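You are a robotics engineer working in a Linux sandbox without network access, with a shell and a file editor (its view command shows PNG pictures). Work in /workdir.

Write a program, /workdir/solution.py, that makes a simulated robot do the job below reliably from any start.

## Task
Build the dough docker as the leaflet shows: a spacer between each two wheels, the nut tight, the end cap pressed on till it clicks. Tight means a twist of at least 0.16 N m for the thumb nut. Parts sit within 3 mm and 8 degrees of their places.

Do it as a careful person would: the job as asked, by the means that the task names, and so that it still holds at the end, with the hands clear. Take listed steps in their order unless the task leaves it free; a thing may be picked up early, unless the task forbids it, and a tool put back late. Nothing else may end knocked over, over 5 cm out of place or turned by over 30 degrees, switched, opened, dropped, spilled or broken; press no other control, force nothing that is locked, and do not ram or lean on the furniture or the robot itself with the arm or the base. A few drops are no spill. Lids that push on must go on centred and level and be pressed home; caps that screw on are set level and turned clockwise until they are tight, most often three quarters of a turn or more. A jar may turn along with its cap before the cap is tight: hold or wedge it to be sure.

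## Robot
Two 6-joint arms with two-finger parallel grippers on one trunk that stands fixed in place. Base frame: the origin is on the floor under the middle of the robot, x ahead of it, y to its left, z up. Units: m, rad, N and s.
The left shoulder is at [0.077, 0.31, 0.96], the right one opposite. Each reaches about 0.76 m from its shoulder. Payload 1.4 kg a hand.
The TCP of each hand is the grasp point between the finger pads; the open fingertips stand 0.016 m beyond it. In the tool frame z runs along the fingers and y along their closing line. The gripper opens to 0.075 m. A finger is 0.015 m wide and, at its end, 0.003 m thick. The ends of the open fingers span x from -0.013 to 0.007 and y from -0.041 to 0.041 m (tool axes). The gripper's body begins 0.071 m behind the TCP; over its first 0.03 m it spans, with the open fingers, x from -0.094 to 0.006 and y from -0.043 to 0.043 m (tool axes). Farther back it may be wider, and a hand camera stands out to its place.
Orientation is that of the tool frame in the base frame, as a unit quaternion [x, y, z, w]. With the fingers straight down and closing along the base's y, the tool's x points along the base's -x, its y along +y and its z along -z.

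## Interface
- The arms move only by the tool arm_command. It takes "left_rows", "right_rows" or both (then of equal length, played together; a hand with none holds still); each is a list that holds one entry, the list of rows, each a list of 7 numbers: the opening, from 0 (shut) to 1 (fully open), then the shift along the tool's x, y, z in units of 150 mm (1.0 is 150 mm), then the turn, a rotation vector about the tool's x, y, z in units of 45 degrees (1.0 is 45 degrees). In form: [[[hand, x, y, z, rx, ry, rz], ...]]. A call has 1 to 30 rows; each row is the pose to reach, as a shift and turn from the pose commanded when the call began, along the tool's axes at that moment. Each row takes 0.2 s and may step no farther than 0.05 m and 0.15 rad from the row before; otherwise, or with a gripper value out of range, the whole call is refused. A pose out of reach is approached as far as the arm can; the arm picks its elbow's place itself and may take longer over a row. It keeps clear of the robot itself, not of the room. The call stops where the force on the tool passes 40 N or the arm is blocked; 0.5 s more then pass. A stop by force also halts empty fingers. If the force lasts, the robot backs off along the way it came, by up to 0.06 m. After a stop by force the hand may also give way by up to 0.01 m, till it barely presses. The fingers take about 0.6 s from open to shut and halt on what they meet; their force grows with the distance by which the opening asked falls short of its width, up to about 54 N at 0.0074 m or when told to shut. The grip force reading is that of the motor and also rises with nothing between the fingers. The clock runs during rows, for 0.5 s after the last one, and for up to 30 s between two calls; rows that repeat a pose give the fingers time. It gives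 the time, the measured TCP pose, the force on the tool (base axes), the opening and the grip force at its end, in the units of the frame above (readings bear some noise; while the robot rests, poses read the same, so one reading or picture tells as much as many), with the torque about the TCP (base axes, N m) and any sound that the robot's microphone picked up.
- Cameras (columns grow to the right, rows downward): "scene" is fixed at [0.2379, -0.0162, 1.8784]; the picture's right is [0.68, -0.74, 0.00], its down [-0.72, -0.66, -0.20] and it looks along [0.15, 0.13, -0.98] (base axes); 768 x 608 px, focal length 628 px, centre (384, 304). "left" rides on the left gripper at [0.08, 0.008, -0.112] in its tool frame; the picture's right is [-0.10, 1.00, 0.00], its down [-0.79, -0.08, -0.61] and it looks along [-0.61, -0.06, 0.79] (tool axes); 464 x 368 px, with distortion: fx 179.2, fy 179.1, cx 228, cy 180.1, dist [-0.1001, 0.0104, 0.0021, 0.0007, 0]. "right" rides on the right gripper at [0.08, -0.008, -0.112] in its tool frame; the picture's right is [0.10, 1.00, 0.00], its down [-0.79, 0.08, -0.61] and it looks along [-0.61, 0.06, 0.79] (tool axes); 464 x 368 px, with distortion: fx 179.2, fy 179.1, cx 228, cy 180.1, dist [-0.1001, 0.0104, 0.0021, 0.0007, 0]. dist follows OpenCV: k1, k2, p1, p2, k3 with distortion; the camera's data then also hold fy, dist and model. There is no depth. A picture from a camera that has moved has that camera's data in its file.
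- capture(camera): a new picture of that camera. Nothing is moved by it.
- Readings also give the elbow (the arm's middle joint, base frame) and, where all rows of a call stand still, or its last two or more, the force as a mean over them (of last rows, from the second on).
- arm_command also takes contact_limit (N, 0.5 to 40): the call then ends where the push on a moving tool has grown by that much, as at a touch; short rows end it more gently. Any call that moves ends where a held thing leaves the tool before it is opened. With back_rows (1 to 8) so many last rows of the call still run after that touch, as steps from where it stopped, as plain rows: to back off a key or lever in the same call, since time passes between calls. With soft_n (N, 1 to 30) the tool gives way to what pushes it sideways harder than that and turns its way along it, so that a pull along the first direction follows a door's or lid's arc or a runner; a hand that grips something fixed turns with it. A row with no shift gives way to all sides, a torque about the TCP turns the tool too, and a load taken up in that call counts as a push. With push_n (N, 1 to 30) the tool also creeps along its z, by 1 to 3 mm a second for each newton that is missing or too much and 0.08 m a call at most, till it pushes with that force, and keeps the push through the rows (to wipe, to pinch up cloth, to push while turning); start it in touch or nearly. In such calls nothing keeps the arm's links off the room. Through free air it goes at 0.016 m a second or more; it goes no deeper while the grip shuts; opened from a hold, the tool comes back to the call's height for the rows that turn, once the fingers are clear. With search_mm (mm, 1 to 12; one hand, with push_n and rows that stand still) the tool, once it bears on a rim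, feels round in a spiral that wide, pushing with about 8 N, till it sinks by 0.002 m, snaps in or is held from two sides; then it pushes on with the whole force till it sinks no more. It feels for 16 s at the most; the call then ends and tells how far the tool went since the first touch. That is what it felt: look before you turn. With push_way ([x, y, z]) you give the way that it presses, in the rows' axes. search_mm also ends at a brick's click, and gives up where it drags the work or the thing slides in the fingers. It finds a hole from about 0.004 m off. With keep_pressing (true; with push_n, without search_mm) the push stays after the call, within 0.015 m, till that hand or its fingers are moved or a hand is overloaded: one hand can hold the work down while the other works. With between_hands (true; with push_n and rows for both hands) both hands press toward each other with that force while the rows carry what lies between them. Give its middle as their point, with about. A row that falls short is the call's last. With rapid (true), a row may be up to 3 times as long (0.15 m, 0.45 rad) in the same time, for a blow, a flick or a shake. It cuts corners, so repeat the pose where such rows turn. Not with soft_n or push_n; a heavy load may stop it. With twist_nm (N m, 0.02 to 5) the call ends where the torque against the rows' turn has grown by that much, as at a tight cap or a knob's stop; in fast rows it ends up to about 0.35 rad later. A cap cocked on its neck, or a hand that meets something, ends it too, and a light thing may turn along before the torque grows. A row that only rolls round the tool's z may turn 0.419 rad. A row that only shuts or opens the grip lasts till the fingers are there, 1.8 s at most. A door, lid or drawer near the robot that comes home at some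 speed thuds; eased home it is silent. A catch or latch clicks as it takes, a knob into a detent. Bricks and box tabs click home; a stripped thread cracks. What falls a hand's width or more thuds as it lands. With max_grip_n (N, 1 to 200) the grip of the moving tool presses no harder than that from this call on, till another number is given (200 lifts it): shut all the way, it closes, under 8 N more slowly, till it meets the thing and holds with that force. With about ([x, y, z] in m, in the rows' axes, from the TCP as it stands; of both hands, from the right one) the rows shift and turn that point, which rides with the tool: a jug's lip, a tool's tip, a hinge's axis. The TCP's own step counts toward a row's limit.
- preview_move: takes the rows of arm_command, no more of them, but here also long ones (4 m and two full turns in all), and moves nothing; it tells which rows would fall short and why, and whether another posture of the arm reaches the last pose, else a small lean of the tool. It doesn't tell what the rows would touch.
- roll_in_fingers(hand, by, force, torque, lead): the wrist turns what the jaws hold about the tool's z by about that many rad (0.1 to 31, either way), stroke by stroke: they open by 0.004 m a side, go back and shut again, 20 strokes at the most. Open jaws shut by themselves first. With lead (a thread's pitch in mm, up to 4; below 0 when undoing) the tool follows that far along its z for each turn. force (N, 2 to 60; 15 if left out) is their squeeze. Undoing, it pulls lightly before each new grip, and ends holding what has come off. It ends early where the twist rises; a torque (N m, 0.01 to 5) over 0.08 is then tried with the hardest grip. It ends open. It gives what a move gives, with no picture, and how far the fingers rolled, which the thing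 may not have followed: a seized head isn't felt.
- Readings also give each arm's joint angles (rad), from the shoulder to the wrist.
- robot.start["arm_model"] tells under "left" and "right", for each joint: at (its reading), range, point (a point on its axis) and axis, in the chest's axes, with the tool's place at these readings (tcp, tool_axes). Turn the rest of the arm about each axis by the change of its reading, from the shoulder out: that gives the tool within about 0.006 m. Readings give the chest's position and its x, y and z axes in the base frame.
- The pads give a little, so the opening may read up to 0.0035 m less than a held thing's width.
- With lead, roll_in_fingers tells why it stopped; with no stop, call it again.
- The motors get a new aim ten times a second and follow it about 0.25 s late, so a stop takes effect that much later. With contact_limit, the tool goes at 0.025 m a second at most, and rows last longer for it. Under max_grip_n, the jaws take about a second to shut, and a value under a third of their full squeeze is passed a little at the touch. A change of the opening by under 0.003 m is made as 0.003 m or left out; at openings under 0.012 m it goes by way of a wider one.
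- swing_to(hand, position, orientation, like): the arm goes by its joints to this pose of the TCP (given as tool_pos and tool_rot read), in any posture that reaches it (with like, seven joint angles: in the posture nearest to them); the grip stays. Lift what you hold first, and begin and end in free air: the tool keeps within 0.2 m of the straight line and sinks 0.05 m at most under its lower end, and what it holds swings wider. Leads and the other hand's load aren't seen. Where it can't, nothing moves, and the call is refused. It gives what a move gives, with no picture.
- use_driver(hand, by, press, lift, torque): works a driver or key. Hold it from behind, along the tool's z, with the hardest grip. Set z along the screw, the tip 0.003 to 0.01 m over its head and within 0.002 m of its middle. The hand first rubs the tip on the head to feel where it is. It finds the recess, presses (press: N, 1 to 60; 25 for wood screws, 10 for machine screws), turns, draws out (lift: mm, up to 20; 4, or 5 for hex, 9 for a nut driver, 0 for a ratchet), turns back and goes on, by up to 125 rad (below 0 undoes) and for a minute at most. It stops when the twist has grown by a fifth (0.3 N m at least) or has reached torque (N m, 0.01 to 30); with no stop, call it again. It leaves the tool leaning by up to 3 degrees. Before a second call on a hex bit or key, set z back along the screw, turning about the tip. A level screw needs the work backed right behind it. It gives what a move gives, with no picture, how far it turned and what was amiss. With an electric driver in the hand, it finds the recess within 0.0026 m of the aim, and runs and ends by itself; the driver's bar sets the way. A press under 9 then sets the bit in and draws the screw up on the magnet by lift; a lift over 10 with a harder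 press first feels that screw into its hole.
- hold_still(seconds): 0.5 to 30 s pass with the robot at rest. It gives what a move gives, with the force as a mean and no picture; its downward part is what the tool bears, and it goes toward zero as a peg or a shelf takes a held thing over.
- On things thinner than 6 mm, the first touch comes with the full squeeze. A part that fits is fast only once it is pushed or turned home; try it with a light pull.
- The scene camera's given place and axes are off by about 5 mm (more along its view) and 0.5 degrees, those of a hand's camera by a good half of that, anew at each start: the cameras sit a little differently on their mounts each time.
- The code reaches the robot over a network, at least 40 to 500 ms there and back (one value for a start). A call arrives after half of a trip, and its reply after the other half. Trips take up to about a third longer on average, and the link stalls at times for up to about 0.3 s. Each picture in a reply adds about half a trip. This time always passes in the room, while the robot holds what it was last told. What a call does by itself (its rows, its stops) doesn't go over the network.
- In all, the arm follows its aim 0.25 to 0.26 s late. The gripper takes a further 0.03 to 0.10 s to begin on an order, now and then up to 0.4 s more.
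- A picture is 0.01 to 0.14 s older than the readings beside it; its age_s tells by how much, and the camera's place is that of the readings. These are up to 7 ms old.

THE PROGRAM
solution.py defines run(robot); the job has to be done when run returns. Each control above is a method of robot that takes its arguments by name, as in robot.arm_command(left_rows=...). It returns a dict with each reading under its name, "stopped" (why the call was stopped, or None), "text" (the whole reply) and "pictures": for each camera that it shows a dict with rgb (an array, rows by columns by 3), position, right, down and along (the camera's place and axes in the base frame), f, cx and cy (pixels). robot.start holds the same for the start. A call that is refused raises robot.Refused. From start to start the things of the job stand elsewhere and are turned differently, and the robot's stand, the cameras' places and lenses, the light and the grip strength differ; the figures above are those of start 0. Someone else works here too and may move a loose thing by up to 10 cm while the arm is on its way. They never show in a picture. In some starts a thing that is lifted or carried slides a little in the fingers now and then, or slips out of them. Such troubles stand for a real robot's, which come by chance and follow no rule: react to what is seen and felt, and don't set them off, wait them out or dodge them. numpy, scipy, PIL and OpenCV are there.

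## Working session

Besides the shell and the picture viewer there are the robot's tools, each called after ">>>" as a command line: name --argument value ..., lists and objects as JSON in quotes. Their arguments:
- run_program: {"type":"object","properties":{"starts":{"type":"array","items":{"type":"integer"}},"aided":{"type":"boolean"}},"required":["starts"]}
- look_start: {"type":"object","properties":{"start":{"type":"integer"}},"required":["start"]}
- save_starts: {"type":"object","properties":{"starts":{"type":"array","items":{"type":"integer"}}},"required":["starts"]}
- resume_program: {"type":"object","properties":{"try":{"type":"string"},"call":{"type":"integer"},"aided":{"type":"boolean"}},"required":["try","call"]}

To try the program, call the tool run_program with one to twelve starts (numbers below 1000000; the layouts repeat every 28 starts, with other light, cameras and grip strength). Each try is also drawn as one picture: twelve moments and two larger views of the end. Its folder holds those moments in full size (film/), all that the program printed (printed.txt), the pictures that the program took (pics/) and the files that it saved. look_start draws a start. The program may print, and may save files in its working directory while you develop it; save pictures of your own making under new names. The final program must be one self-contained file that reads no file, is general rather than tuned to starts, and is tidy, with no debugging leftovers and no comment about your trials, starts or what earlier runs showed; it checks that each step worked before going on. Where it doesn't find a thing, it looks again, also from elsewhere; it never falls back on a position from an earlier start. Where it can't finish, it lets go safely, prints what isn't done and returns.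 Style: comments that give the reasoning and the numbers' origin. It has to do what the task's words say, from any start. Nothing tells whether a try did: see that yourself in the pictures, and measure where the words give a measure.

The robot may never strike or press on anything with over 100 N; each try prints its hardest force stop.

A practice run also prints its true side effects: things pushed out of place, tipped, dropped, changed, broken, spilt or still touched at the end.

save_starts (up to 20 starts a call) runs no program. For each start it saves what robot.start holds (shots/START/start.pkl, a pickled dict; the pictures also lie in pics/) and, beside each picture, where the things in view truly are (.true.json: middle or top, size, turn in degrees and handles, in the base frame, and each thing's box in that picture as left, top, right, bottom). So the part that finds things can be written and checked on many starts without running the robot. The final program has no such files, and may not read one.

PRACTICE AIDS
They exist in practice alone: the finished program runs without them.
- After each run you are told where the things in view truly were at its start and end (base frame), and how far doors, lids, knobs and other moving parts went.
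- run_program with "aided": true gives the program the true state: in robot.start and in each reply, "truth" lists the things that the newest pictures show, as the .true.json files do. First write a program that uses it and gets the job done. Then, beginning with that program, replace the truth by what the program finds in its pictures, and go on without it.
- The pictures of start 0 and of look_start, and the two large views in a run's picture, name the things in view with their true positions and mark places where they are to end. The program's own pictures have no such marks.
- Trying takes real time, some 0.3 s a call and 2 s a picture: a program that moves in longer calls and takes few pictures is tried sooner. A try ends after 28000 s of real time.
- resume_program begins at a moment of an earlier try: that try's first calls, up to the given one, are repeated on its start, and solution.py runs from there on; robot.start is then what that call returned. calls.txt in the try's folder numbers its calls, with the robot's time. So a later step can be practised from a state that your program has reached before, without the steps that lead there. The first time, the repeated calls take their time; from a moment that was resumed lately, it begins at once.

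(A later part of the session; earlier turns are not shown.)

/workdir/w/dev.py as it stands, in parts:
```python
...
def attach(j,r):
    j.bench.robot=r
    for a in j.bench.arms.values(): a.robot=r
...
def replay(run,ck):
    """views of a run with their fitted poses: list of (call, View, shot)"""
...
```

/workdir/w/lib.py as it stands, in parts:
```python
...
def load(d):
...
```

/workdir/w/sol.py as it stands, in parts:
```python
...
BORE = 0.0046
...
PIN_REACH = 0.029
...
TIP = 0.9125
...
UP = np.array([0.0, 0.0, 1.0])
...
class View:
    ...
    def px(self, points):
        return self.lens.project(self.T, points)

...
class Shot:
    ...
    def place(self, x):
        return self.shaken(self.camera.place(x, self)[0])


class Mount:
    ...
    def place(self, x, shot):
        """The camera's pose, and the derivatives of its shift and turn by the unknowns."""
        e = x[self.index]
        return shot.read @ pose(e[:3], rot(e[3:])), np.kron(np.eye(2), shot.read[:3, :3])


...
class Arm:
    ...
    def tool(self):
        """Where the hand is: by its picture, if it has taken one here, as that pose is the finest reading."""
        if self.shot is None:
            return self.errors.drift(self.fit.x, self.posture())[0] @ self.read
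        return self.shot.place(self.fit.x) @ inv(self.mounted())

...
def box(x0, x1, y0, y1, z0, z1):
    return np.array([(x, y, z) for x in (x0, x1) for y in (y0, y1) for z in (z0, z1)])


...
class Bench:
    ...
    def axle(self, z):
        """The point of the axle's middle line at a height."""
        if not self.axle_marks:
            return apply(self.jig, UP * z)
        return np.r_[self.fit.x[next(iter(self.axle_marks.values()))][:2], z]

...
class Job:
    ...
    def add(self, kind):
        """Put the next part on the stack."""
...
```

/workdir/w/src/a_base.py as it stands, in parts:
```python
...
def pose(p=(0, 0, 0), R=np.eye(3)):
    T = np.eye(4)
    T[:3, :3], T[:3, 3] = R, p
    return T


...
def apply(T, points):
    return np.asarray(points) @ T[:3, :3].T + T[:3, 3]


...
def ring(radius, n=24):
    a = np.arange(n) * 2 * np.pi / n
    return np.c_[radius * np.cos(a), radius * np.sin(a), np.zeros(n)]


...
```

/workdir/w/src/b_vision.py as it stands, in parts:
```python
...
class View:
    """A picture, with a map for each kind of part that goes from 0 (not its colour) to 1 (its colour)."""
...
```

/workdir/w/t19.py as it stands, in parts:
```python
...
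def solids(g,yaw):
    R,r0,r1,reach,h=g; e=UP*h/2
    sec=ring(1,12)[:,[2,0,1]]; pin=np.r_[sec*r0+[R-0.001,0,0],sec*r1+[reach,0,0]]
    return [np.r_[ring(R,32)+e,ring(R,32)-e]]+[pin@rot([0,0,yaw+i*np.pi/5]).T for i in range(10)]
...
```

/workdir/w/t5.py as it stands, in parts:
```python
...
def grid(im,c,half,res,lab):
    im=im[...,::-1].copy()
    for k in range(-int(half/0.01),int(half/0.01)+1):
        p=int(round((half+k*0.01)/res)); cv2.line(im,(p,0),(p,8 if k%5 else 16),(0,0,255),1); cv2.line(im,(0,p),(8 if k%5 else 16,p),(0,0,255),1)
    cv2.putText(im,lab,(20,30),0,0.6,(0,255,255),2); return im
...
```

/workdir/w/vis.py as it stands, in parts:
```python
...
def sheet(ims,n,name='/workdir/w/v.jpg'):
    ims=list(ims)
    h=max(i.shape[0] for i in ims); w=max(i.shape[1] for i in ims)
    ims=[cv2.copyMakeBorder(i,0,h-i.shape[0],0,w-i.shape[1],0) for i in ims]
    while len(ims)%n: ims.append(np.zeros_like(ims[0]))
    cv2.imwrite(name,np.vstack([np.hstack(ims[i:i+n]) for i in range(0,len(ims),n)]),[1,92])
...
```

```bash
cd /workdir; cat w/lib.py | head -80; cat w/cr.py w/up.py; cat w/t19.py; ls runs; cat runs/011_start0/printed.txt | tail -90
```

```text
import numpy as np, cv2, pickle, os, glob, json
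from scipy.spatial.transform import Rotation as Ro
from scipy.optimize import least_squares
np.set_printoptions(precision=4,suppress=True,linewidth=200)
def rot(v): return cv2.Rodrigues(np.asarray(v,float))[0]
def rvec(R): return Ro.from_matrix(R).as_rotvec()
DOWN=np.diag([-1.,1,-1])
J=[0,1,3,4,5,6]
class Kin:
    def __init__(s,start,side):
        m=start['arm_model'][side]; c=np.array(start['chest position'])
        c=np.array([0,0,0.96])
        s.at=np.array(m['at'])[J]; s.pt=np.array(m['point'])[J]+c
        a=np.array(m['axis'])[J]; s.ax=a/np.linalg.norm(a,axis=1)[:,None]
        s.lim=np.array(m['range'])[J]; s.p0=np.array(m['tcp'])+c
        s.R0=Ro.from_matrix(np.array(m['tool_axes']).T).as_matrix()
    def fk(s,q,full=False):
        R=np.eye(3);t=np.zeros(3);A=[];P=[]
        for a,p,d in zip(s.ax,s.pt,q-s.at):
            A.append(R@a);P.append(R@p+t)
            r=rot(a*d); t=t+R@(p-r@p); R=R@r
        p=R@s.p0+t
        if full: return p,R@s.R0,np.array(A),np.array(P)
        return p,R@s.R0
    def ik(s,p,R,q=None):
        q=np.array(s.at if q is None else q)
        for i in range(60):
            pp,RR,A,P=s.fk(q,True)
            e=np.r_[p-pp,0.3*rvec(R@RR.T)]
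            if np.linalg.norm(e)<1e-5: break
            Jm=np.c_[np.cross(A,pp-P),0.3*A].T
            d=np.linalg.solve(Jm.T@Jm+1e-4*np.eye(6),Jm.T@e)
            q=q+d*min(1,0.4/np.abs(d).max())
        return q,np.linalg.norm(e),np.minimum(q-s.lim[:,0],s.lim[:,1]-q)
def down(yaw=0,pitch=0):
    # pitch>0: fingers point forward
    return rot([0,0,yaw])@rot([0,-pitch,0])@DOWN
class Log:
    def __init__(s,robot): s.r=robot; s.start=robot.start; s.Refused=robot.Refused; s.f=open('log.pkl','wb'); s.put('start',{},robot.start)
    def put(s,n,kw,r):
        r=dict(r); r['pictures']={c:{**p,'rgb':cv2.imencode('.png',p['rgb'])[1]} for c,p in r.get('pictures',{}).items()}
        pickle.dump((n,kw,r),s.f); s.f.flush()
    def __getattr__(s,n):
        def f(**kw):
            r=getattr(s.r,n)(**kw); s.put(n,kw,r); return r
        return f
def load(d):
    out=[]
    with open(d+'/log.pkl','rb') as f:
        while True:
            try: n,kw,r=pickle.load(f)
            except EOFError: break
            for p in r['pictures'].values(): p['rgb']=cv2.imdecode(p['rgb'],1)
            out.append((n,kw,r))
    return out
class Arm:
    def __init__(s,robot,side,start=None):
        s.r=robot;s.side=side;s.k=Kin(start or robot.start,side);s.grip=1.0
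        s.upd(robot.start if side+'_tool_pos' in robot.start else robot.hold_still(seconds=0.5))
    def upd(s,r):
        s.last=r;s.p=np.array(r[s.side+'_tool_pos']);s.R=Ro.from_quat(r[s.side+'_tool_rot']).as_matrix();s.q=np.array(r[s.side+'_joint angles'])[J]
        s.w=r[s.side+'_grip_width'];s.F=np.array(r[s.side+'_force']);return r
    def move(s,p=None,R=None,grip=None,step=0.03,hold=0,**kw):
        if grip is not None: s.grip=grip
        d=np.zeros(3) if p is None else s.R.T@(np.array(p)-s.p); w=np.zeros(3) if R is None else rvec(s.R.T@R)
        n=int(max(1,np.ceil(np.linalg.norm(d)/step),np.ceil(np.linalg.norm(w)/0.13)))
        rows=[[s.grip,*(d*min(i,n)/n/0.15),*(w*min(i,n)/n/(np.pi/4))] for i in range(1,n+1+hold)]
        r=s.upd(s.r.arm_command(**{s.side+'_rows':[np.array(rows).tolist()]},**kw))
        if r['stopped']: print('stopped',r['stopped'])
        return r
    def swing(s,p,R): return s.upd(s.r.swing_to(hand=s.side,position=list(map(float,p)),orientation=Ro.from_matrix(R).as_quat().tolist()))
    def pic(s): return s.r.capture(camera=s.side)['pictures'][s.side]
import sys,glob,cv2,numpy as np
from vis import sheet
# cr.py run x0,y0,x1,y1 scale cols calls...
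run=sys.argv[1]; b=list(map(int,sys.argv[2].split(','))); S=float(sys.argv[3]); n=int(sys.argv[4]); ims=[]
fs=sorted(glob.glob(f'/workdir/runs/{run}*/pics/*.png'))
for c in sys.argv[5:]:
    lo,hi=(list(map(int,c.split('-')))*2)[:2]
    for f in fs:
        k=int(f.split('/')[-1].split('_')[0])
        if lo<=k<=hi:
            im=cv2.imread(f)
            im=cv2.resize(im[b[1]:b[3],b[0]:b[2]],None,fx=S,fy=S,interpolation=cv2.INTER_CUBIC) if 'scene' not in f else cv2.resize(im,None,fx=S*(b[2]-b[0])/768,fy=S*(b[2]-b[0])/768)
            cv2.putText(im,f.split('/')[-1][:-4],(3,14),0,0.5,(0,0,255),1); ims.append(im)
sheet(ims,n)
import cv2,sys,numpy as np
# up.py scale cols files...
s=float(sys.argv[1]); n=int(sys.argv[2]); ims=[cv2.resize(cv2.imread(f),None,fx=s,fy=s,interpolation=cv2.INTER_CUBIC) for f in sys.argv[3:]]
for i,f in zip(ims,sys.argv[3:]): cv2.putText(i,f.split('/')[-1],(5,18),0,0.6,(0,255,255),1)
h=max(i.shape[0] for i in ims); w=max(i.shape[1] for i in ims)
ims=[cv2.copyMakeBorder(i,0,h-i.shape[0],0,w-i.shape[1],0) for i in ims]
while len(ims)%n: ims.append(np.zeros_like(ims[0]))
cv2.imwrite('w/v.jpg',np.vstack([np.hstack(ims[i:i+n]) for i in range(0,len(ims),n)]),[1,92])
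from dev import *
from scipy.optimize import least_squares
j,V=replay('011_start0','011_start0_s4'); b=j.bench
def solids(g,yaw):
    R,r0,r1,reach,h=g; e=UP*h/2
    sec=ring(1,12)[:,[2,0,1]]; pin=np.r_[sec*r0+[R-0.001,0,0],sec*r1+[reach,0,0]]
    return [np.r_[ring(R,32)+e,ring(R,32)-e]]+[pin@rot([0,0,yaw+i*np.pi/5]).T for i in range(10)]
ims=[]
for i,c,p,s in V:
    v=View(p,s.place(b.fit.x))
    for f in v.loose_parts():
        X=v.hit(f['uv'],0.7445); d=np.linalg.norm(X-v.T[:3,3])
        if f['kind']!='wheel' or d>0.17 or not f['clean']: continue
        u=f['uv'].astype(int); bx=np.r_[u-[48,32],u+[48,32]]
        if bx.min()<0: continue
        A=v.maps['wheel'][bx[1]:bx[3],bx[0]:bx[2]]
        W=1-np.minimum(1,2*blur(fill([v.px(X+ring(0.006)+UP*0.0045)],bx),1))
        W*=blur(fill([v.px(X+q) for q in solids([0.017,0.003,0.001,0.029,0.009],f['yaw'])],bx),2)>0.02
        def m(x): return blur(fill([v.px(X+[x[0]/1000,x[1]/1000,0]+q) for q in solids(np.r_[x[3:7],9]/1000,f['yaw']+x[2]/29)],bx),x[7])*x[8]
        x=np.array([0,0,0,16.8,3.3,1,29,1.1,1])
        for it in range(8):
            J=np.stack([((m(x+e)-m(x-e))*W).ravel()/(2*e.max()) for e in np.diag([.3]*7+[.1,.1])],1); x=x+np.linalg.lstsq(J,((A-m(x))*W).ravel(),rcond=None)[0]*0.8
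        print(i,c,'%.3f'%d,x)
        ims.append(cv2.resize(np.hstack([v.rgb[bx[1]:bx[3],bx[0]:bx[2],::-1]]+[cv2.cvtColor(np.clip(a*255,0,255).astype('u1'),cv2.COLOR_GRAY2BGR) for a in (A,0.5+A-m(x))]),None,fx=3,fy=3,interpolation=cv2.INTER_CUBIC))
sheet(ims[:10],2)
003_start0
004_start1
005_start0
005_start5
006_start1
007_start0
008_start0
009_start0
010_start0
011_start0
cpu 4.198567286
--- wheel left [0.36 0.08 0.74] [-42.7   30.   -32.56]
grasp off [ 3.9  -2.32  3.56] width 31.5
held px [-1.24  0.  ] score 0.96
held px [0.86 1.05] score 0.71
hover off [-1.43 -2.06 -1.84]
held px [0.38 0.31] score 0.78
hover off [-0.33 -0.   -1.74]
peck 0 [ 5.61 -0.29 11.74]
held px [-0.47  1.04] score 0.72
hover off [0.32 0.14 1.53]
peck -0.0015 [0.83 0.83 1.37]
low [0.58 1.29 5.54]
[]
CK s1 call 66
cpu 5.724805037
--- spacer right [ 0.48 -0.22  0.74] [11.53 30.   32.85]
grasp off [ 0.05 -0.64  0.23] width 23.2
held px [ 1.34 -0.6 ] score 0.86
held px [ 0.24 -0.54] score 0.82
hover off [-0.41  0.77 -2.79]
held px [ 0.01 -0.18] score 0.83
hover off [ 0.06  0.59 -1.05]
peck 0 [-1.33  0.38 -2.06]
low [0.43 0.44 5.32]
[]
CK s2 call 84
cpu 6.970120899
--- wheel left [0.39 0.21 0.74] [ -5.01  30.   -32.56]
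grasp off [ 4.9  -1.64  3.65] width 31.2
held px [-0.58  0.74] score 0.95
held px [0.55 0.95] score 0.77
hover off [-0.8   1.84 -0.42]
held px [-0.37  0.94] score 0.69
hover off [-0.48 -0.98  0.14]
held px [0.21 0.53] score 0.71
hover off [ 0.35 -0.86  0.08]
peck 0 [ 4.78 -0.2  11.89]
held px [-0.11  0.28] score 0.72
hover off [ 0.57 -0.1   0.04]
peck -0.0015 [ 0.72  0.28 -1.48]
low [ 4.09 -1.51 51.5 ]
[]
CK s3 call 108
cpu 8.840962984
--- spacer right [ 0.42 -0.03  0.74] [36.56 30.   32.9 ]
grasp off [ 0.1  -1.55  0.01] width 23.2
held px [ 2.1  -0.93] score 0.73
held px [-0.27 -0.47] score 0.80
hover off [-0.87  0.6  -1.59]
held px [ 0.01 -0.25] score 0.80
hover off [ 0.06  0.6  -0.64]
peck 0 [-0.11 -0.44 -1.2 ]
low [ 0.87 -0.47  5.05]
[]
CK s4 call 126
cpu 10.58976461
--- wheel left [0.47 0.12 0.74] [-15.83  30.   -32.61]
grasp off [ 4.89 -1.81  3.79] width 31.5
held px [-0.55  1.13] score 0.96
held px [0.67 0.85] score 0.77
hover off [-0.83  0.24 -3.18]
held px [-0.1   0.74] score 0.73
hover off [-0.8  -0.42 -1.22]
held px [-0.36  0.85] score 0.70
hover off [ 0.93 -1.23  3.18]
peck 0 [ 4.66 -0.3  11.67]
held px [0.27 0.39] score 0.72
hover off [-0.09 -0.12 -0.76]
peck -0.0015 [ 5.03 -0.11 11.8 ]
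held px [0.12 0.2 ] score 0.72
hover off [ 0.11 -0.07 -1.31]
peck 0.0015 [ 5.16 -0.27 11.9 ]
held px [-0.16  0.23] score 0.71
hover off [-0.12 -0.24  0.76]
peck -0.003 [ 3.46  0.01 11.61]
held px [0.09 0.06] score 0.73
hover off [ 0.09  0.37 -1.13]
peck 0.003 [ 3.68 -0.05 11.91]
Traceback (most recent call last):
  File "solution.py", line 6, in run
    j.add(kind); save(j,'s%d'%i); print('cpu',time.process_time())
    ~~~~~^^^^^^
  File "/workdir/w/sol.py", line 1212, in add
    raise Unfinished('could not')
sol.Unfinished: could not
```

View /workdir/start0/pics/000_scene.png

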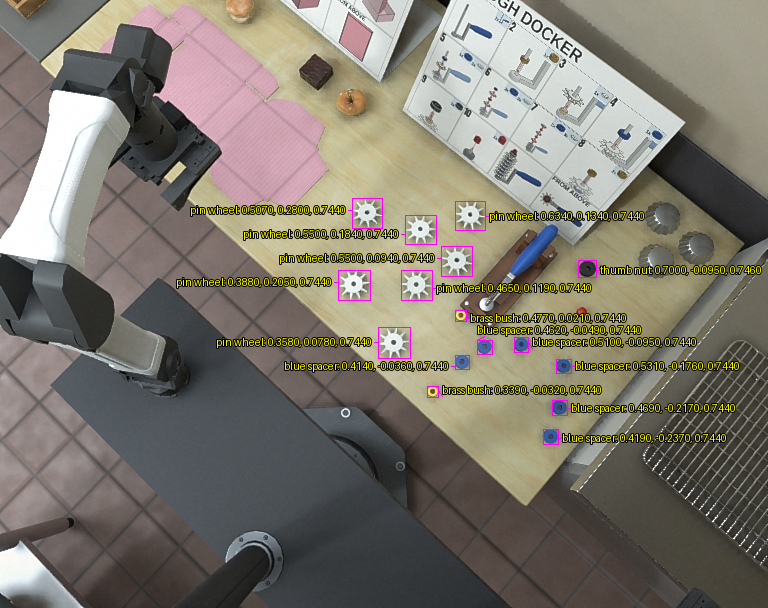

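```bash
cd /workdir; grep -n "" runs/011_start0/calls.txt | sed -n 124,142p | cut -c1-200; ls runs/011_start0/pics | tail -22; cd w; python - <<'E'
from dev import *
L=load('/workdir/runs/011_start0')
idx=[i for i,(n,kw,r) in enumerate(L) if r['pictures'] and i>126]
print(idx)
ims=[]
for i in idx[:6]:
    p=list(L[i][2]['pictures'].values())[0]
    ims.append(cv2.resize(p['rgb'][90:230,150:310,::-1],None,fx=3.4,fy=3.4,interpolation=cv2.INTER_CUBIC))
sheet(ims,3)
E
```

```text
124:124 243.5 s arm_command
125:125 245.4 s arm_command
126:126 245.6 s capture
127:127 250.6 s arm_command
128:128 255.0 s arm_command
129:129 255.2 s capture
130:130 258.6 s arm_command
131:131 258.8 s capture
132:132 260.6 s arm_command
133:133 263.5 s arm_command
134:134 263.7 s capture
135:135 265.3 s arm_command
136:136 270.5 s arm_command
137:137 270.8 s capture
138:138 274.1 s arm_command
139:139 274.4 s capture
140:140 277.6 s arm_command
141:141 277.8 s capture
142:142 281.2 s arm_command
155_right.json
155_right.png
159_left.json
159_left.png
161_left.json
161_left.png
164_left.json
164_left.png
168_left.json
168_left.png
170_left.json
170_left.png
172_left.json
172_left.png
177_left.json
177_left.png
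180_left.json
180_left.png
184_left.json
184_left.png
187_left.json
187_left.png
[129, 131, 134, 137, 139, 141, 145, 148, 151, 154]
```

View /workdir/w/v.jpg

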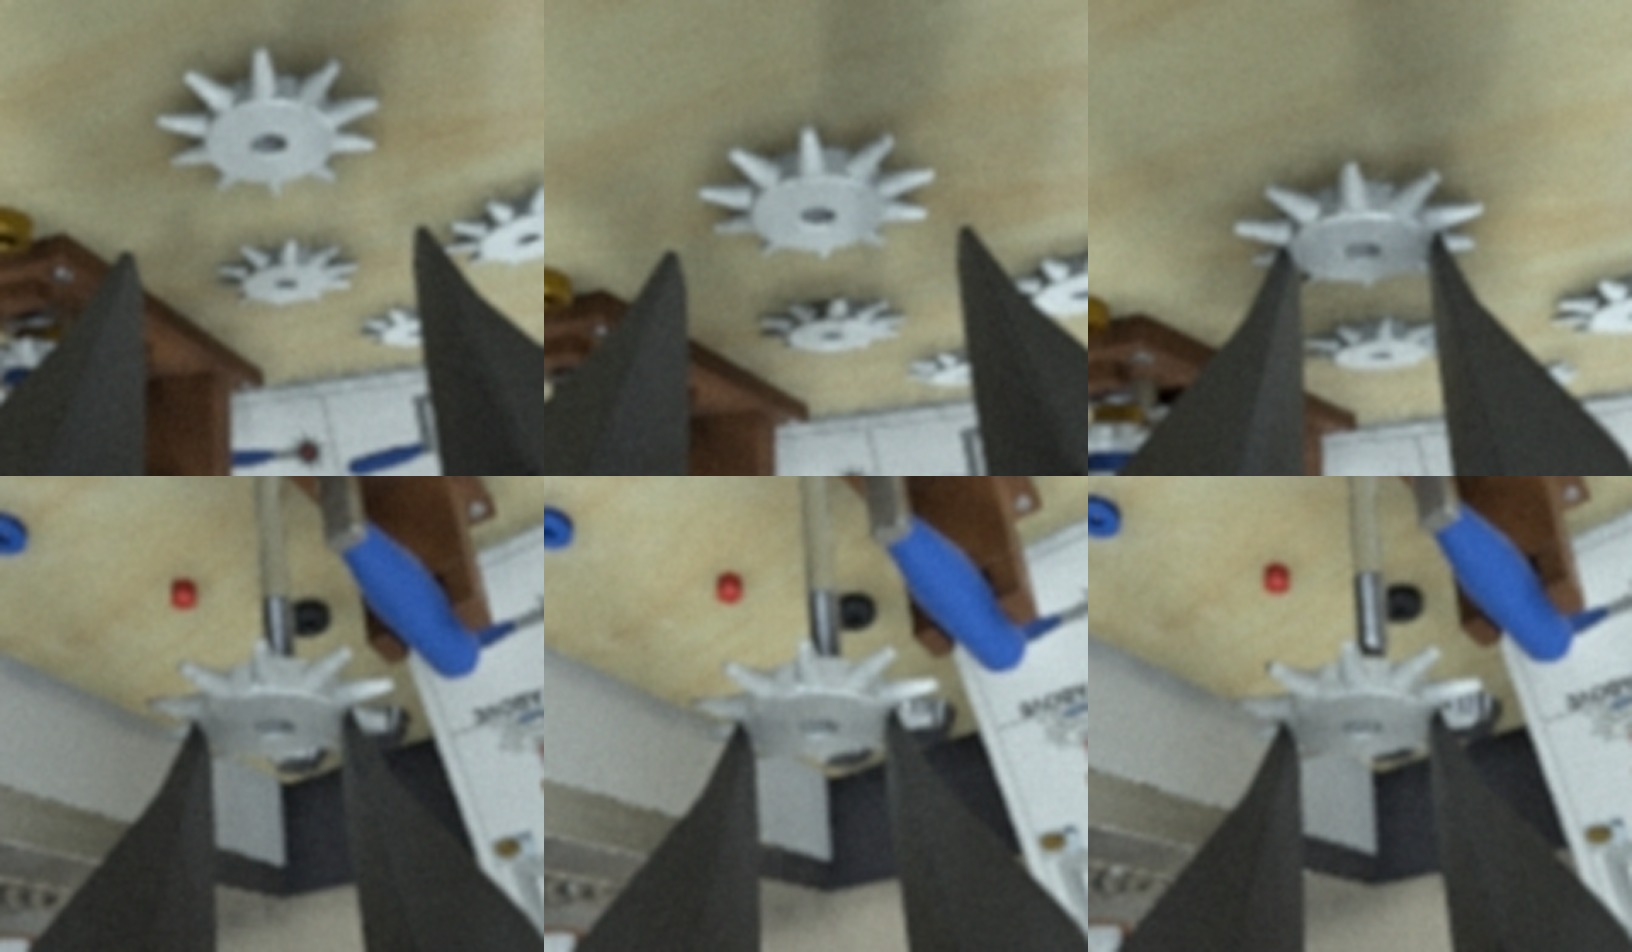

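```bash
cd /workdir/w; cat >> dev.py <<'E'
class Replay:
    """feeds a run's logged replies back, whatever is asked"""
    def __init__(s,run,after=0):
        s.L=load('/workdir/runs/'+run); s.start=s.L[0][2]; s.i=after; s.n=after; s.Refused=ZeroDivisionError
    def __getattr__(s,name):
        def f(**kw):
            s.i+=1; s.n+=1
            if s.i>=len(s.L): raise EOFError
            n,k,r=s.L[s.i]
            assert n==name,(s.i,n,name)
            return r
        return f
def draw(v,solids,box=(170,110,300,200),S=6,lines=(),label=''):
    im=cv2.resize(v.rgb[box[1]:box[3],box[0]:box[2],::-1],None,fx=S,fy=S,interpolation=cv2.INTER_CUBIC)
    f=lambda P:np.round(((v.px(P)-box[:2]+0.5)*S-0.5)*16).astype('i4')
    for s in solids: cv2.polylines(im,[cv2.convexHull(f(s))],True,(0,255,0),1,cv2.LINE_AA,4)
    for s in lines: cv2.polylines(im,[f(s)],False,(0,0,255),1,cv2.LINE_AA,4)
    cv2.putText(im,label,(3,14),0,0.5,(0,0,255),1)
    return im
E
cat > t20.py <<'E'
from dev import *
j,n,_=pickle.load(open('ck/011_start0_s4.pkl','rb')); R=Replay('011_start0',126); attach(j,R)
ims=[]; old=Job.see_held
def sh(s,arm,view,spread):
    r=old(s,arm,view,spread); T=arm.tool()@arm.held.pose; b=s.bench
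    ims.append(draw(view,arm.solids()[0:3:2]+[apply(T,ring(BORE)+UP*0.0045)],lines=[apply(T,ring(0.0168)+UP*0.0045)]+[apply(T,ring(PIN_REACH,10)[i]*np.array([[.7],[1]])) for i in range(10)]+[np.array([b.axle(0.8),b.axle(TIP)]),b.axle(TIP)+ring(0.004)],label=str(R.i)))
    print('   held',arm.held.pose[:3,3]*1000,'axle',b.axle(0)*1000)
    return r
Job.see_held=sh
try: j.add('wheel')
except (EOFError,Unfinished): pass
sheet(ims[:6],2)
E
python t20.py
```

```text
--- wheel left [0.47 0.12 0.74] [-15.83  30.   -32.61]
grasp off [ 4.89 -1.81  3.79] width 31.5
held px [-0.55  1.13] score 0.96
   held [ 6.33 -0.5  13.81] axle [526.75   1.04   0.  ]
held px [0.67 0.85] score 0.77
   held [ 6.15 -0.11 13.59] axle [526.72   1.07   0.  ]
hover off [-0.83  0.24 -3.18]
held px [-0.1   0.74] score 0.73
   held [ 6.01 -0.21 13.41] axle [526.69   1.09   0.  ]
hover off [-0.8  -0.42 -1.22]
held px [-0.36  0.85] score 0.70
   held [ 5.85 -0.48 13.21] axle [526.68   1.1    0.  ]
hover off [ 0.93 -1.23  3.18]
peck 0 [ 4.66 -0.3  11.67]
held px [0.27 0.39] score 0.72
   held [ 5.77 -0.32 13.11] axle [526.67   1.06   0.  ]
hover off [-0.09 -0.12 -0.76]
peck -0.0015 [ 5.03 -0.11 11.8 ]
held px [0.12 0.2 ] score 0.72
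   held [ 5.73 -0.26 13.06] axle [526.65   1.06   0.  ]
hover off [ 0.11 -0.07 -1.31]
peck 0.0015 [ 5.16 -0.27 11.9 ]
held px [-0.16  0.23] score 0.71
   held [ 5.69 -0.37 13.  ] axle [526.65   1.04   0.  ]
hover off [-0.12 -0.24  0.76]
peck -0.003 [ 3.46  0.01 11.61]
held px [0.09 0.06] score 0.73
   held [ 5.67 -0.32 12.99] axle [526.66   1.04   0.  ]
hover off [ 0.09  0.37 -1.13]
peck 0.003 [ 3.68 -0.05 11.91]
```

View /workdir/w/v.jpg

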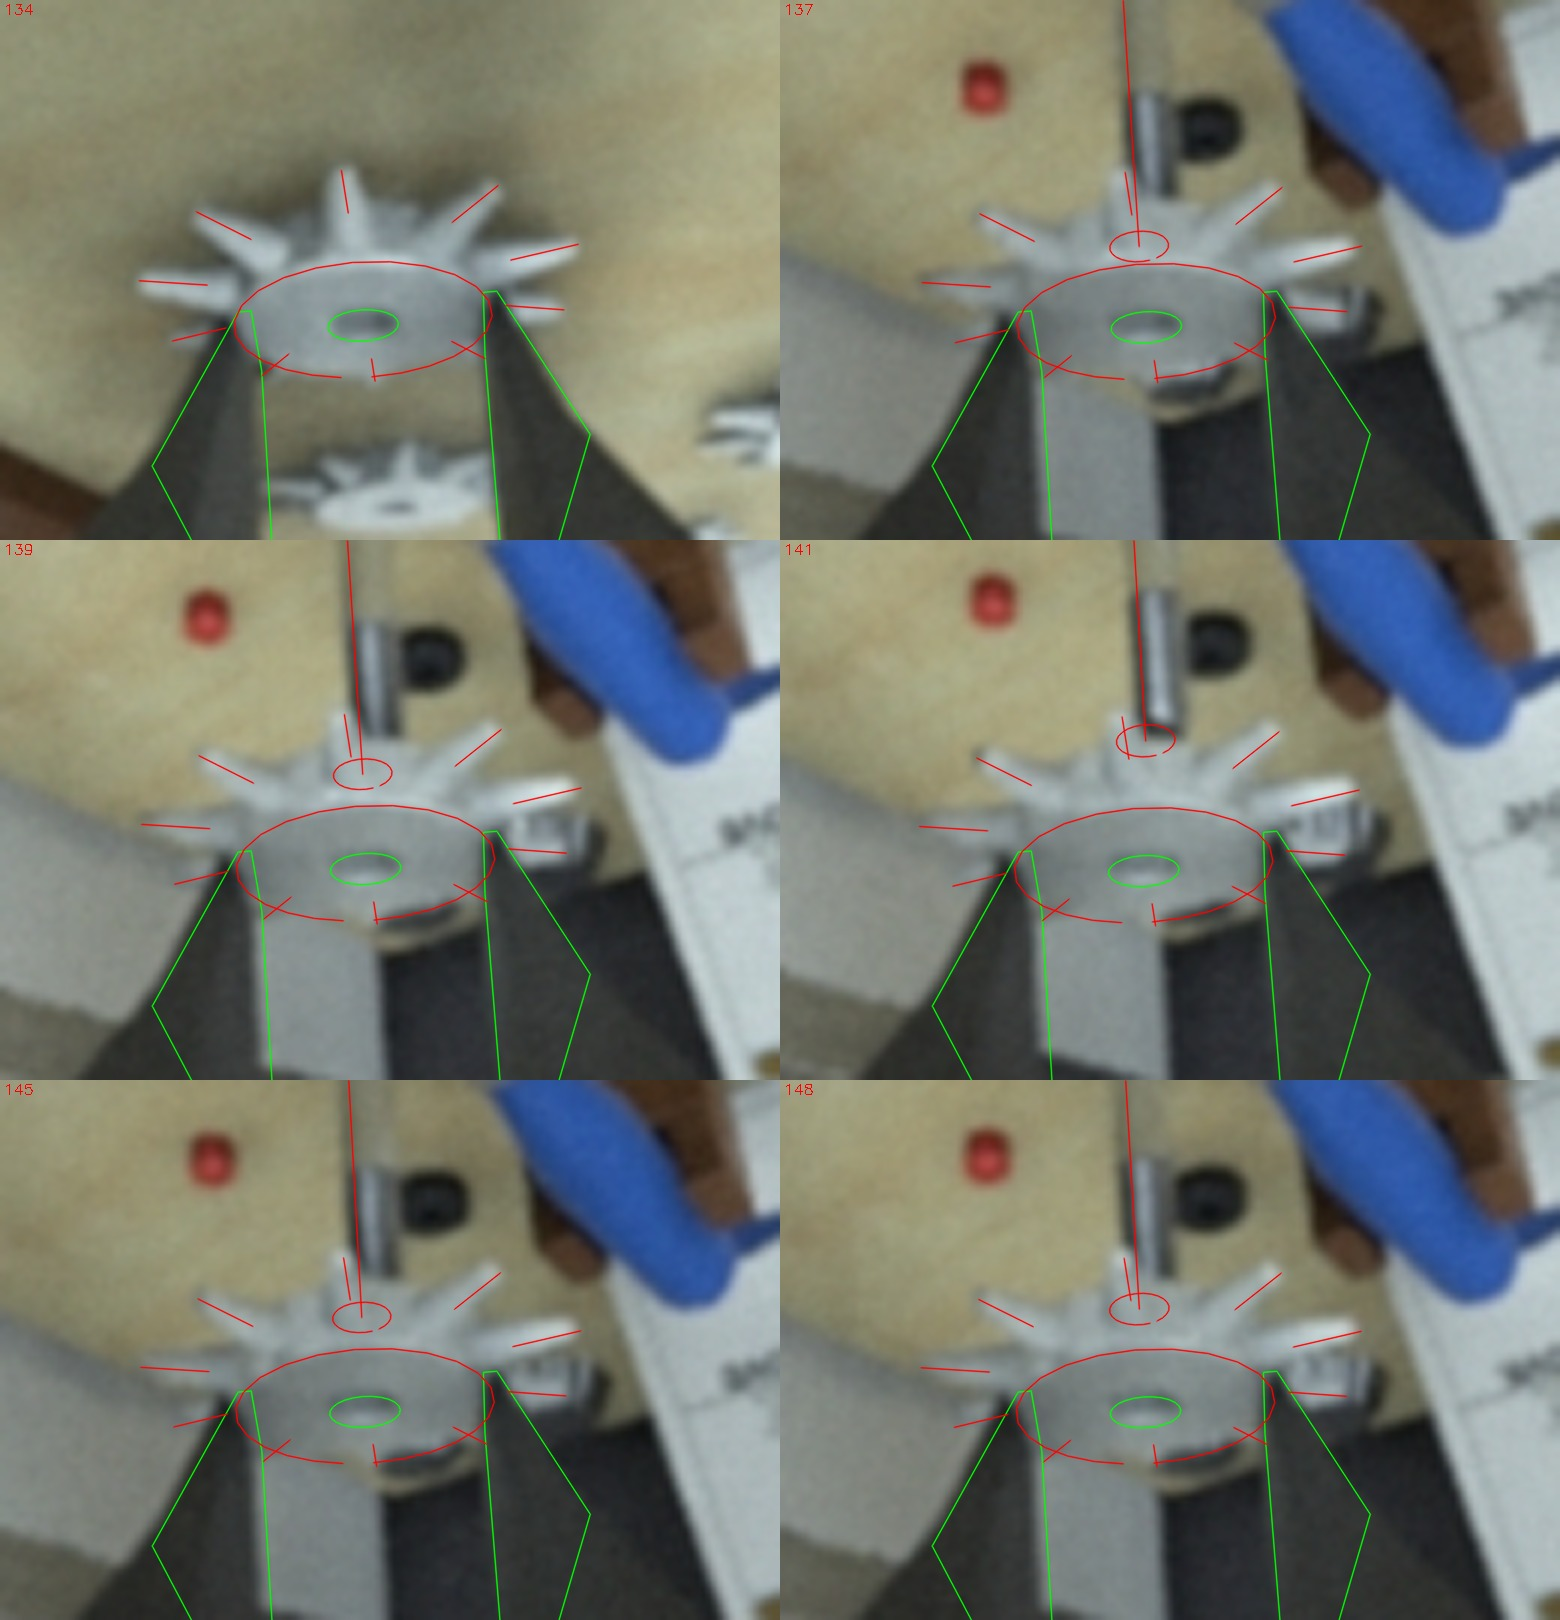

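```bash
cd /workdir/w; cat > t21.py <<'E'
from dev import *
j,V=replay('011_start0','011_start0_s4'); b=j.bench
A=pickle.load(open('ck/011_start0_survey.pkl','rb'))[0].bench.axle(0); print(A,b.axle(0))
A=b.axle(0)
ims=[]
for i,c,p,s in V:
    v=View(p,s.place(b.fit.x))
    if np.linalg.norm(v.T[:3,3]-A-UP*TIP)>0.2: continue
    ac=np.cross(A-v.T[:3,3],UP); ac/=np.linalg.norm(ac)
    S=np.arange(-0.012,0.012,0.0002); Z=np.arange(0.925,0.765,-0.0002)
    P=A+S[None,:,None]*ac+Z[:,None,None]*UP
    uv=v.px(P).astype('f4'); im=cv2.remap(v.rgb[...,::-1].copy(),uv,None,cv2.INTER_CUBIC)
    im[::6,40]=im[::6,80]=(0,0,255)
    cv2.putText(im,'%d%s'%(i,c[0]),(3,14),0,0.5,(0,255,255),1); ims.append(im)
print(len(ims)); sheet(ims,14)
E
python t21.py
```

```text
[0.53 0.   0.  ] [0.53 0.   0.  ]
24
```

View /workdir/w/v.jpg

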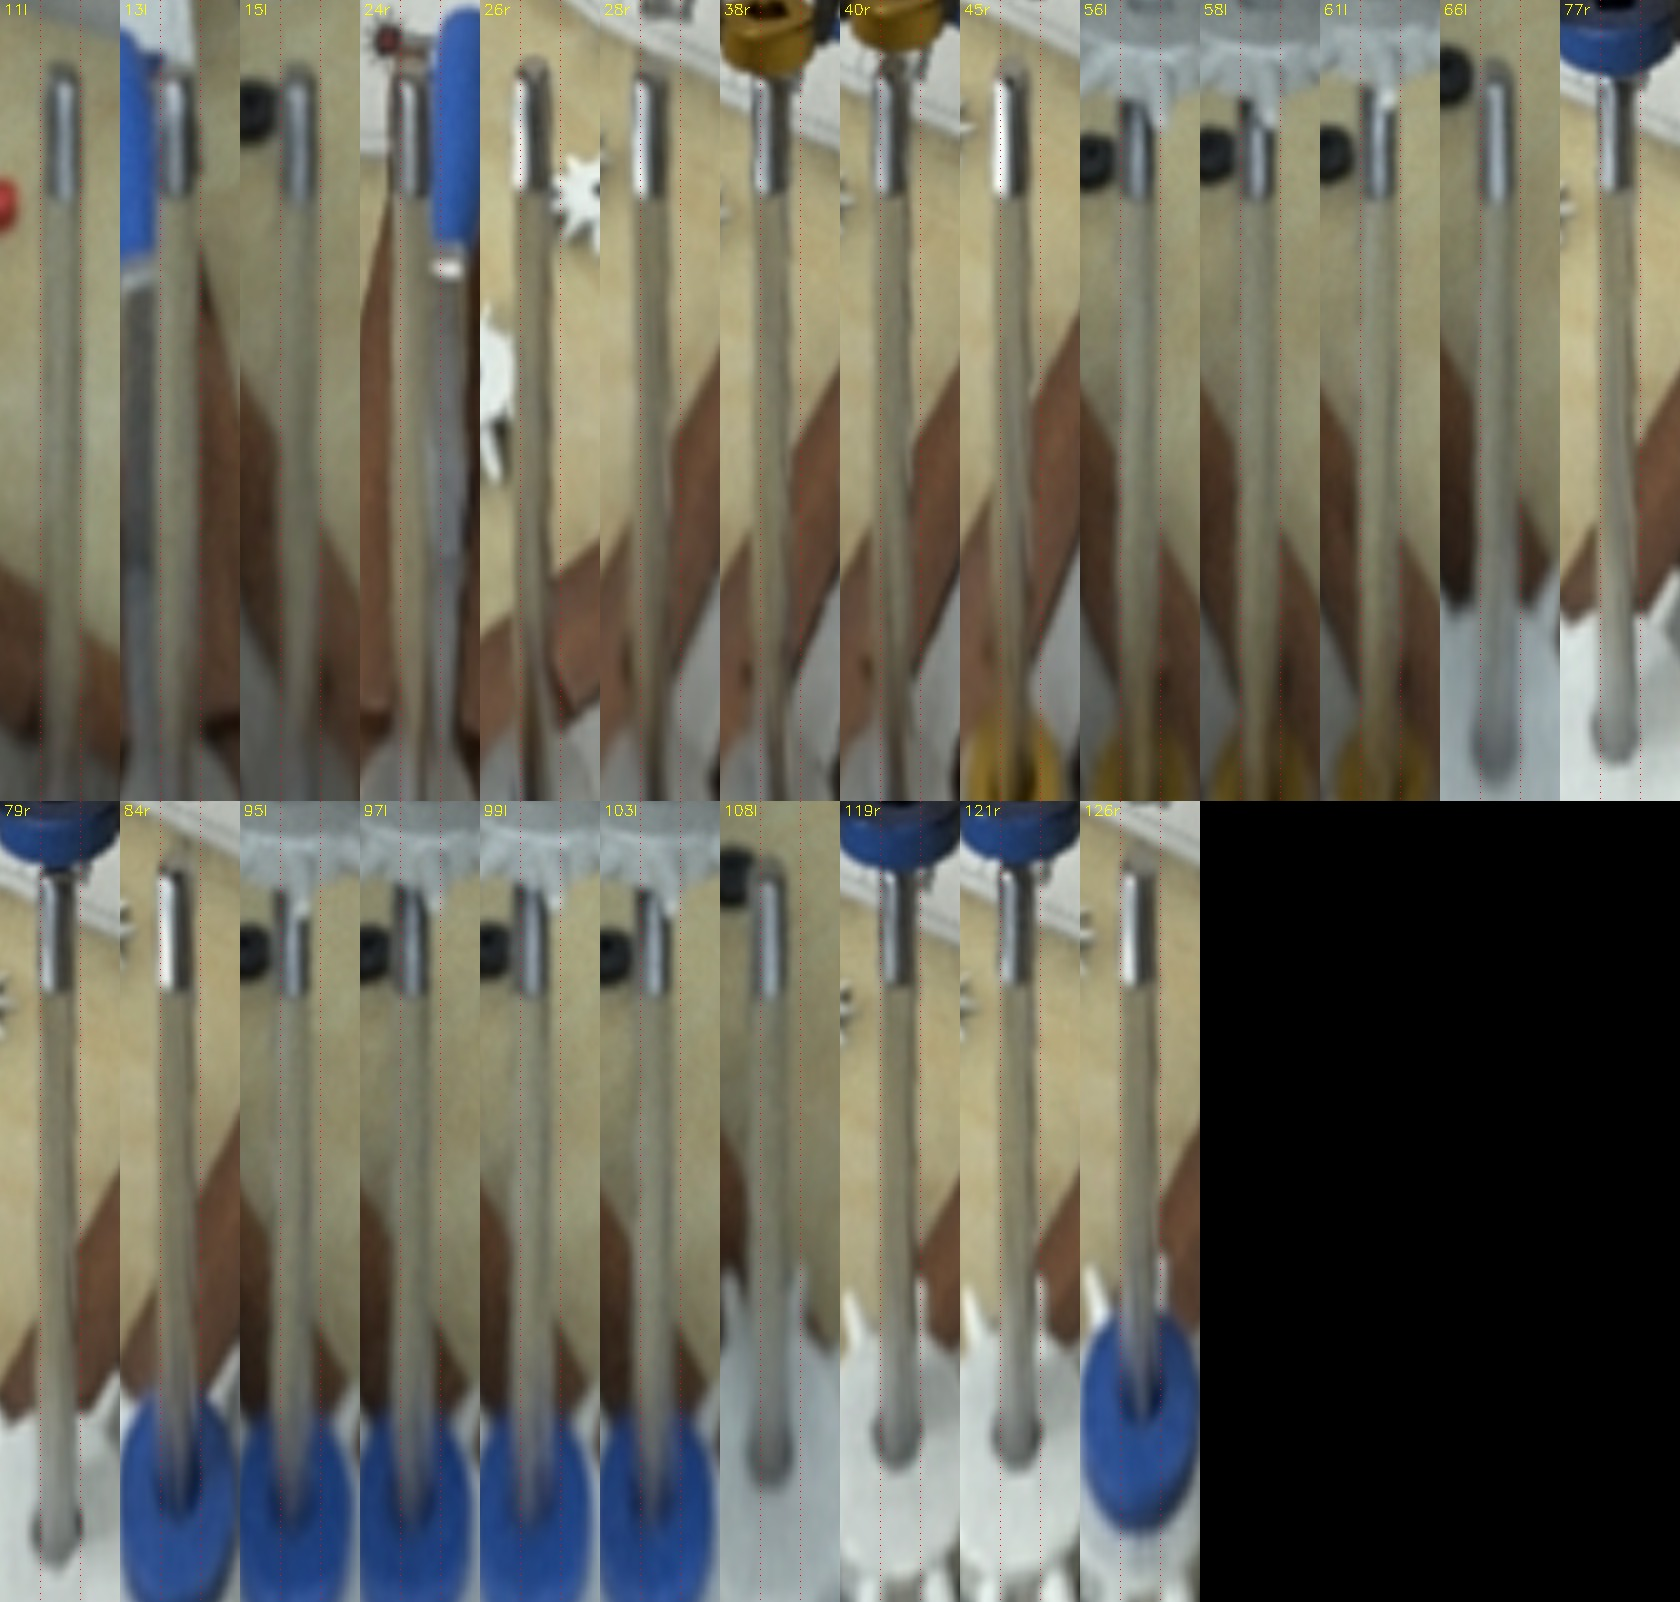

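```bash
cd /workdir/w; cat > t22.py <<'E'
from dev import *
import matplotlib; matplotlib.use('Agg'); import matplotlib.pyplot as plt
j,V=replay('011_start0','011_start0_s4'); b=j.bench
A=b.axle(0)
tops={0:0.7625,45:0.7705,66:0.7795,84:0.7875,108:0.7965,126:0.8045}
fig,ax=plt.subplots(6,4,figsize=(16,14)); ax=ax.ravel(); k=0
for i,c,p,s in V:
    v=View(p,s.place(b.fit.x))
    if np.linalg.norm(v.T[:3,3]-A-UP*TIP)>0.2: continue
    top=[t for n,t in tops.items() if n<=i][-1]
    ac=np.cross(A-v.T[:3,3],UP); ac/=np.linalg.norm(ac)
    S=np.arange(-0.01,0.01,0.0001); Z=np.arange(top+0.012,0.902,0.0005)
    P=A+S[None,:,None]*ac+Z[:,None,None]*UP
    im=cv2.remap(v.rgb.astype('f4'),v.px(P).astype('f4'),None,cv2.INTER_CUBIC)
    im=cv2.GaussianBlur(im,(0,0),sigmaX=2,sigmaY=5)
    G=np.linalg.norm(np.gradient(im,axis=1),axis=2)*10
    f=np.log1p(G/4)
    ax[k].plot(S*1000,f[Z<0.884].mean(0)); ax[k].plot(S*1000,f[Z>0.888].mean(0)); ax[k].set_title('%d%s'%(i,c[0]),fontsize=9); ax[k].grid(); k+=1
plt.tight_layout(); plt.savefig('v.jpg',dpi=90)
E
python t22.py
```

```text
Traceback (most recent call last):
  File "/workdir/w/t22.py", line 2, in <module>
    import matplotlib; matplotlib.use('Agg'); import matplotlib.pyplot as plt
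    ^^^^^^^^^^^^^^^^^
ModuleNotFoundError: No module named 'matplotlib'
```

View /workdir/w/v.jpg

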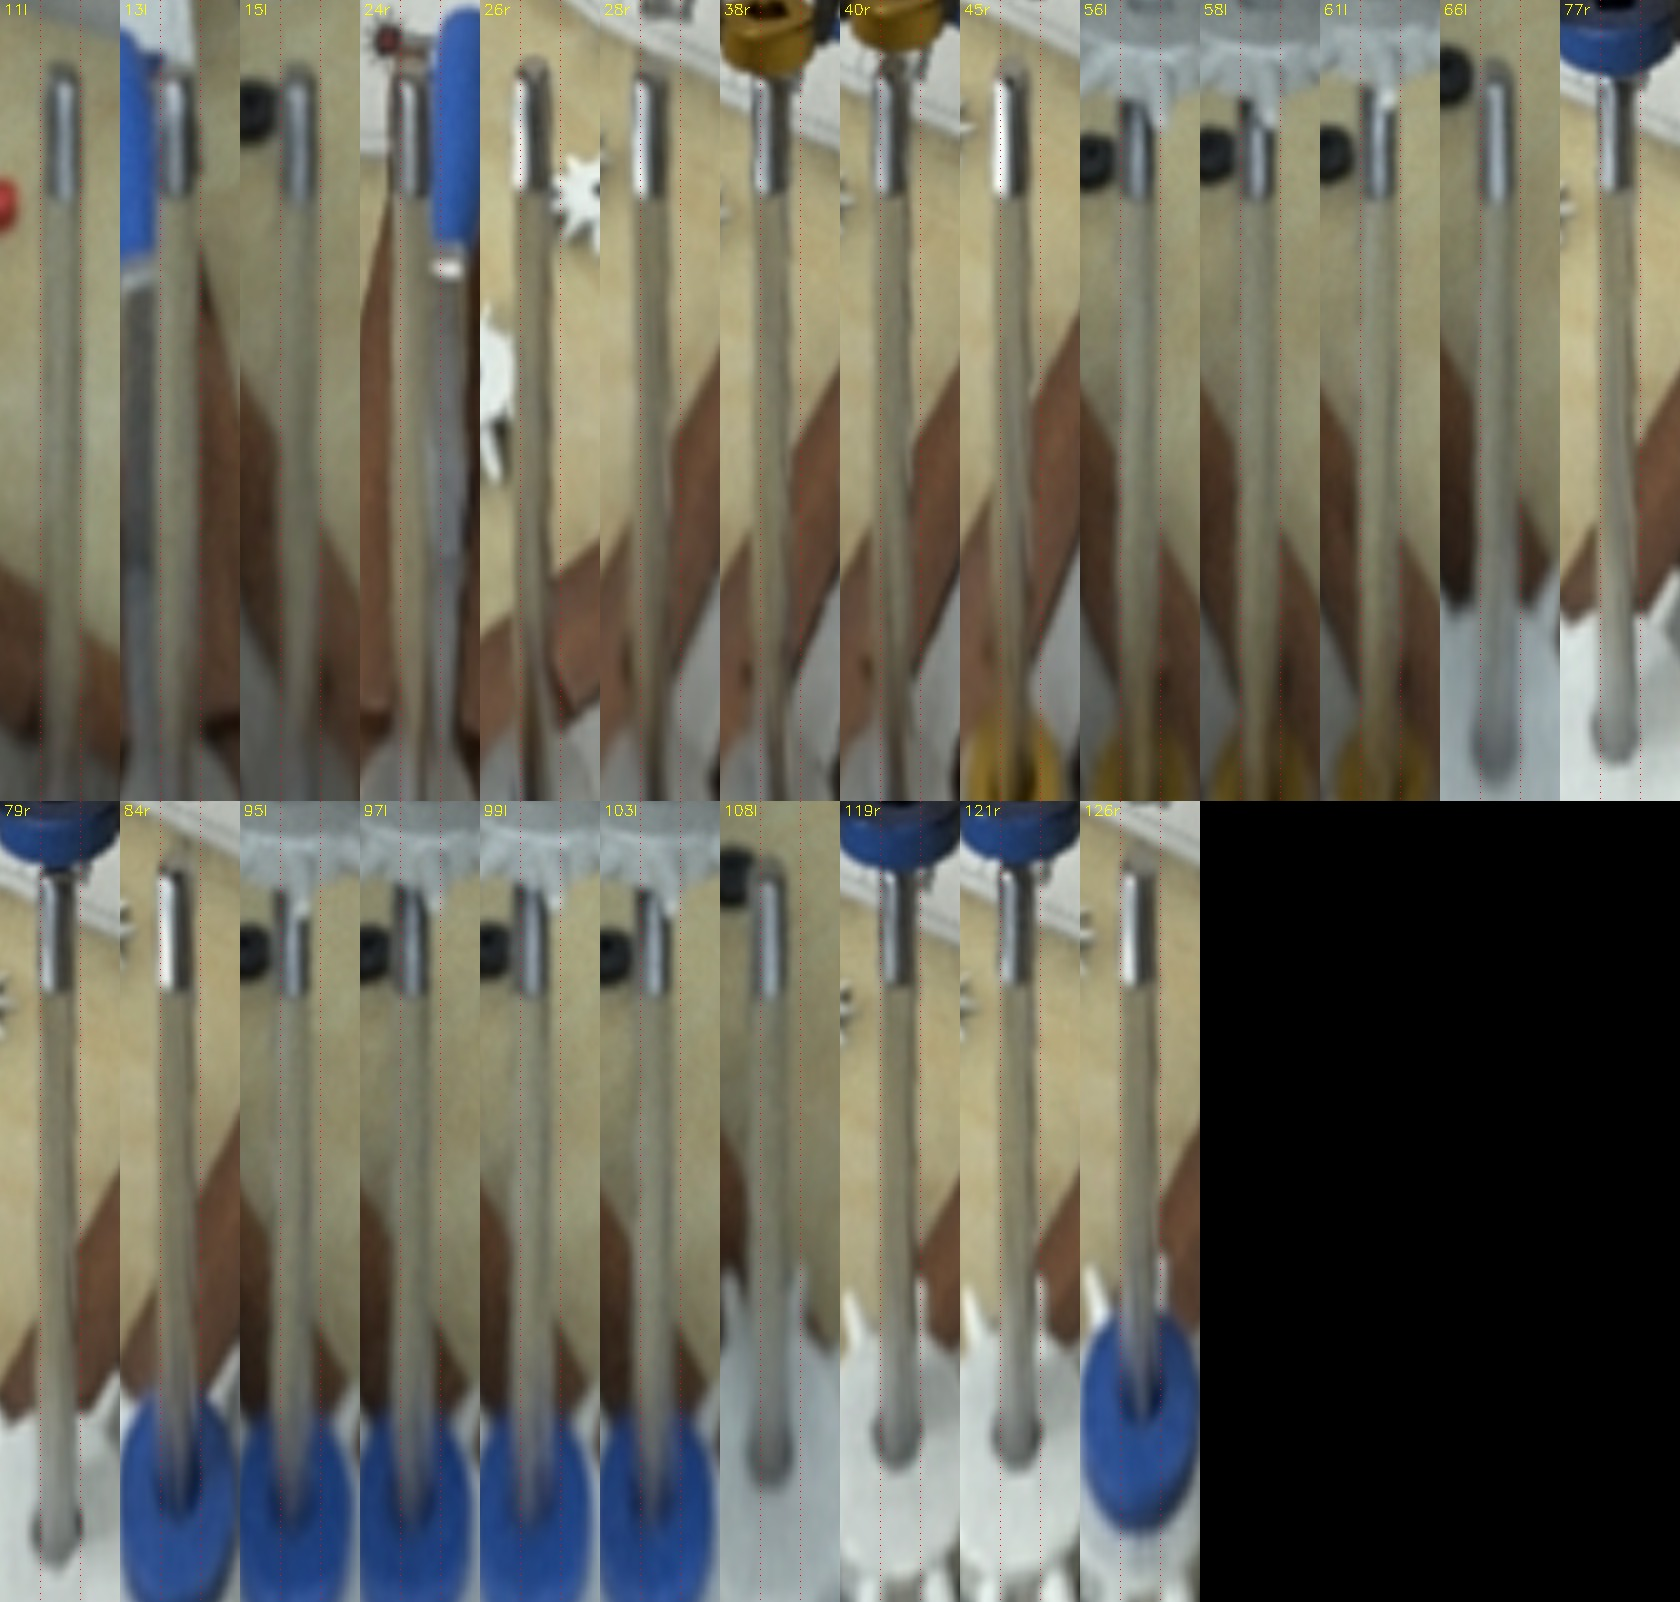

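```bash
cd /workdir/w; cat >> dev.py <<'E'
def plot(x,ys,label='',W=300,H=130,ylim=None,grid=()):
    im=np.full((H,W,3),255,'u1'); lo,hi=ylim or (min(map(np.min,ys)),max(map(np.max,ys)))
    fx=lambda v:(np.asarray(v)-x[0])/(x[-1]-x[0])*(W-1)
    for g in grid: cv2.line(im,(int(fx(g)),0),(int(fx(g)),H),(210,210,210))
    for y,c in zip(ys,[(255,0,0),(0,0,255),(0,150,0),(0,0,0)]):
        cv2.polylines(im,[np.c_[fx(x),(H-3)*(hi-y)/(hi-lo+1e-9)].astype('i4')],False,c,1,cv2.LINE_AA)
    cv2.putText(im,label,(3,12),0,0.4,(0,0,0),1); cv2.rectangle(im,(0,0),(W-1,H-1),0); return im
E
python - <<'E'
s=open('/workdir/w/t22.py').read()
s=s.replace("import matplotlib; matplotlib.use('Agg'); import matplotlib.pyplot as plt\n","").replace("fig,ax=plt.subplots(6,4,figsize=(16,14)); ax=ax.ravel(); k=0","ims=[]")
s=s[:s.index("    ax[k].plot")]+"    ims.append(plot(S*1000,[f[Z<0.884].mean(0),f[Z>0.888].mean(0)],'%d%s'%(i,c[0]),ylim=(0,3),grid=range(-10,10,2)))\nsheet(ims,4)\n"
open('/workdir/w/t22.py','w').write(s)
E
python t22.py
```

```text
(no output)
```

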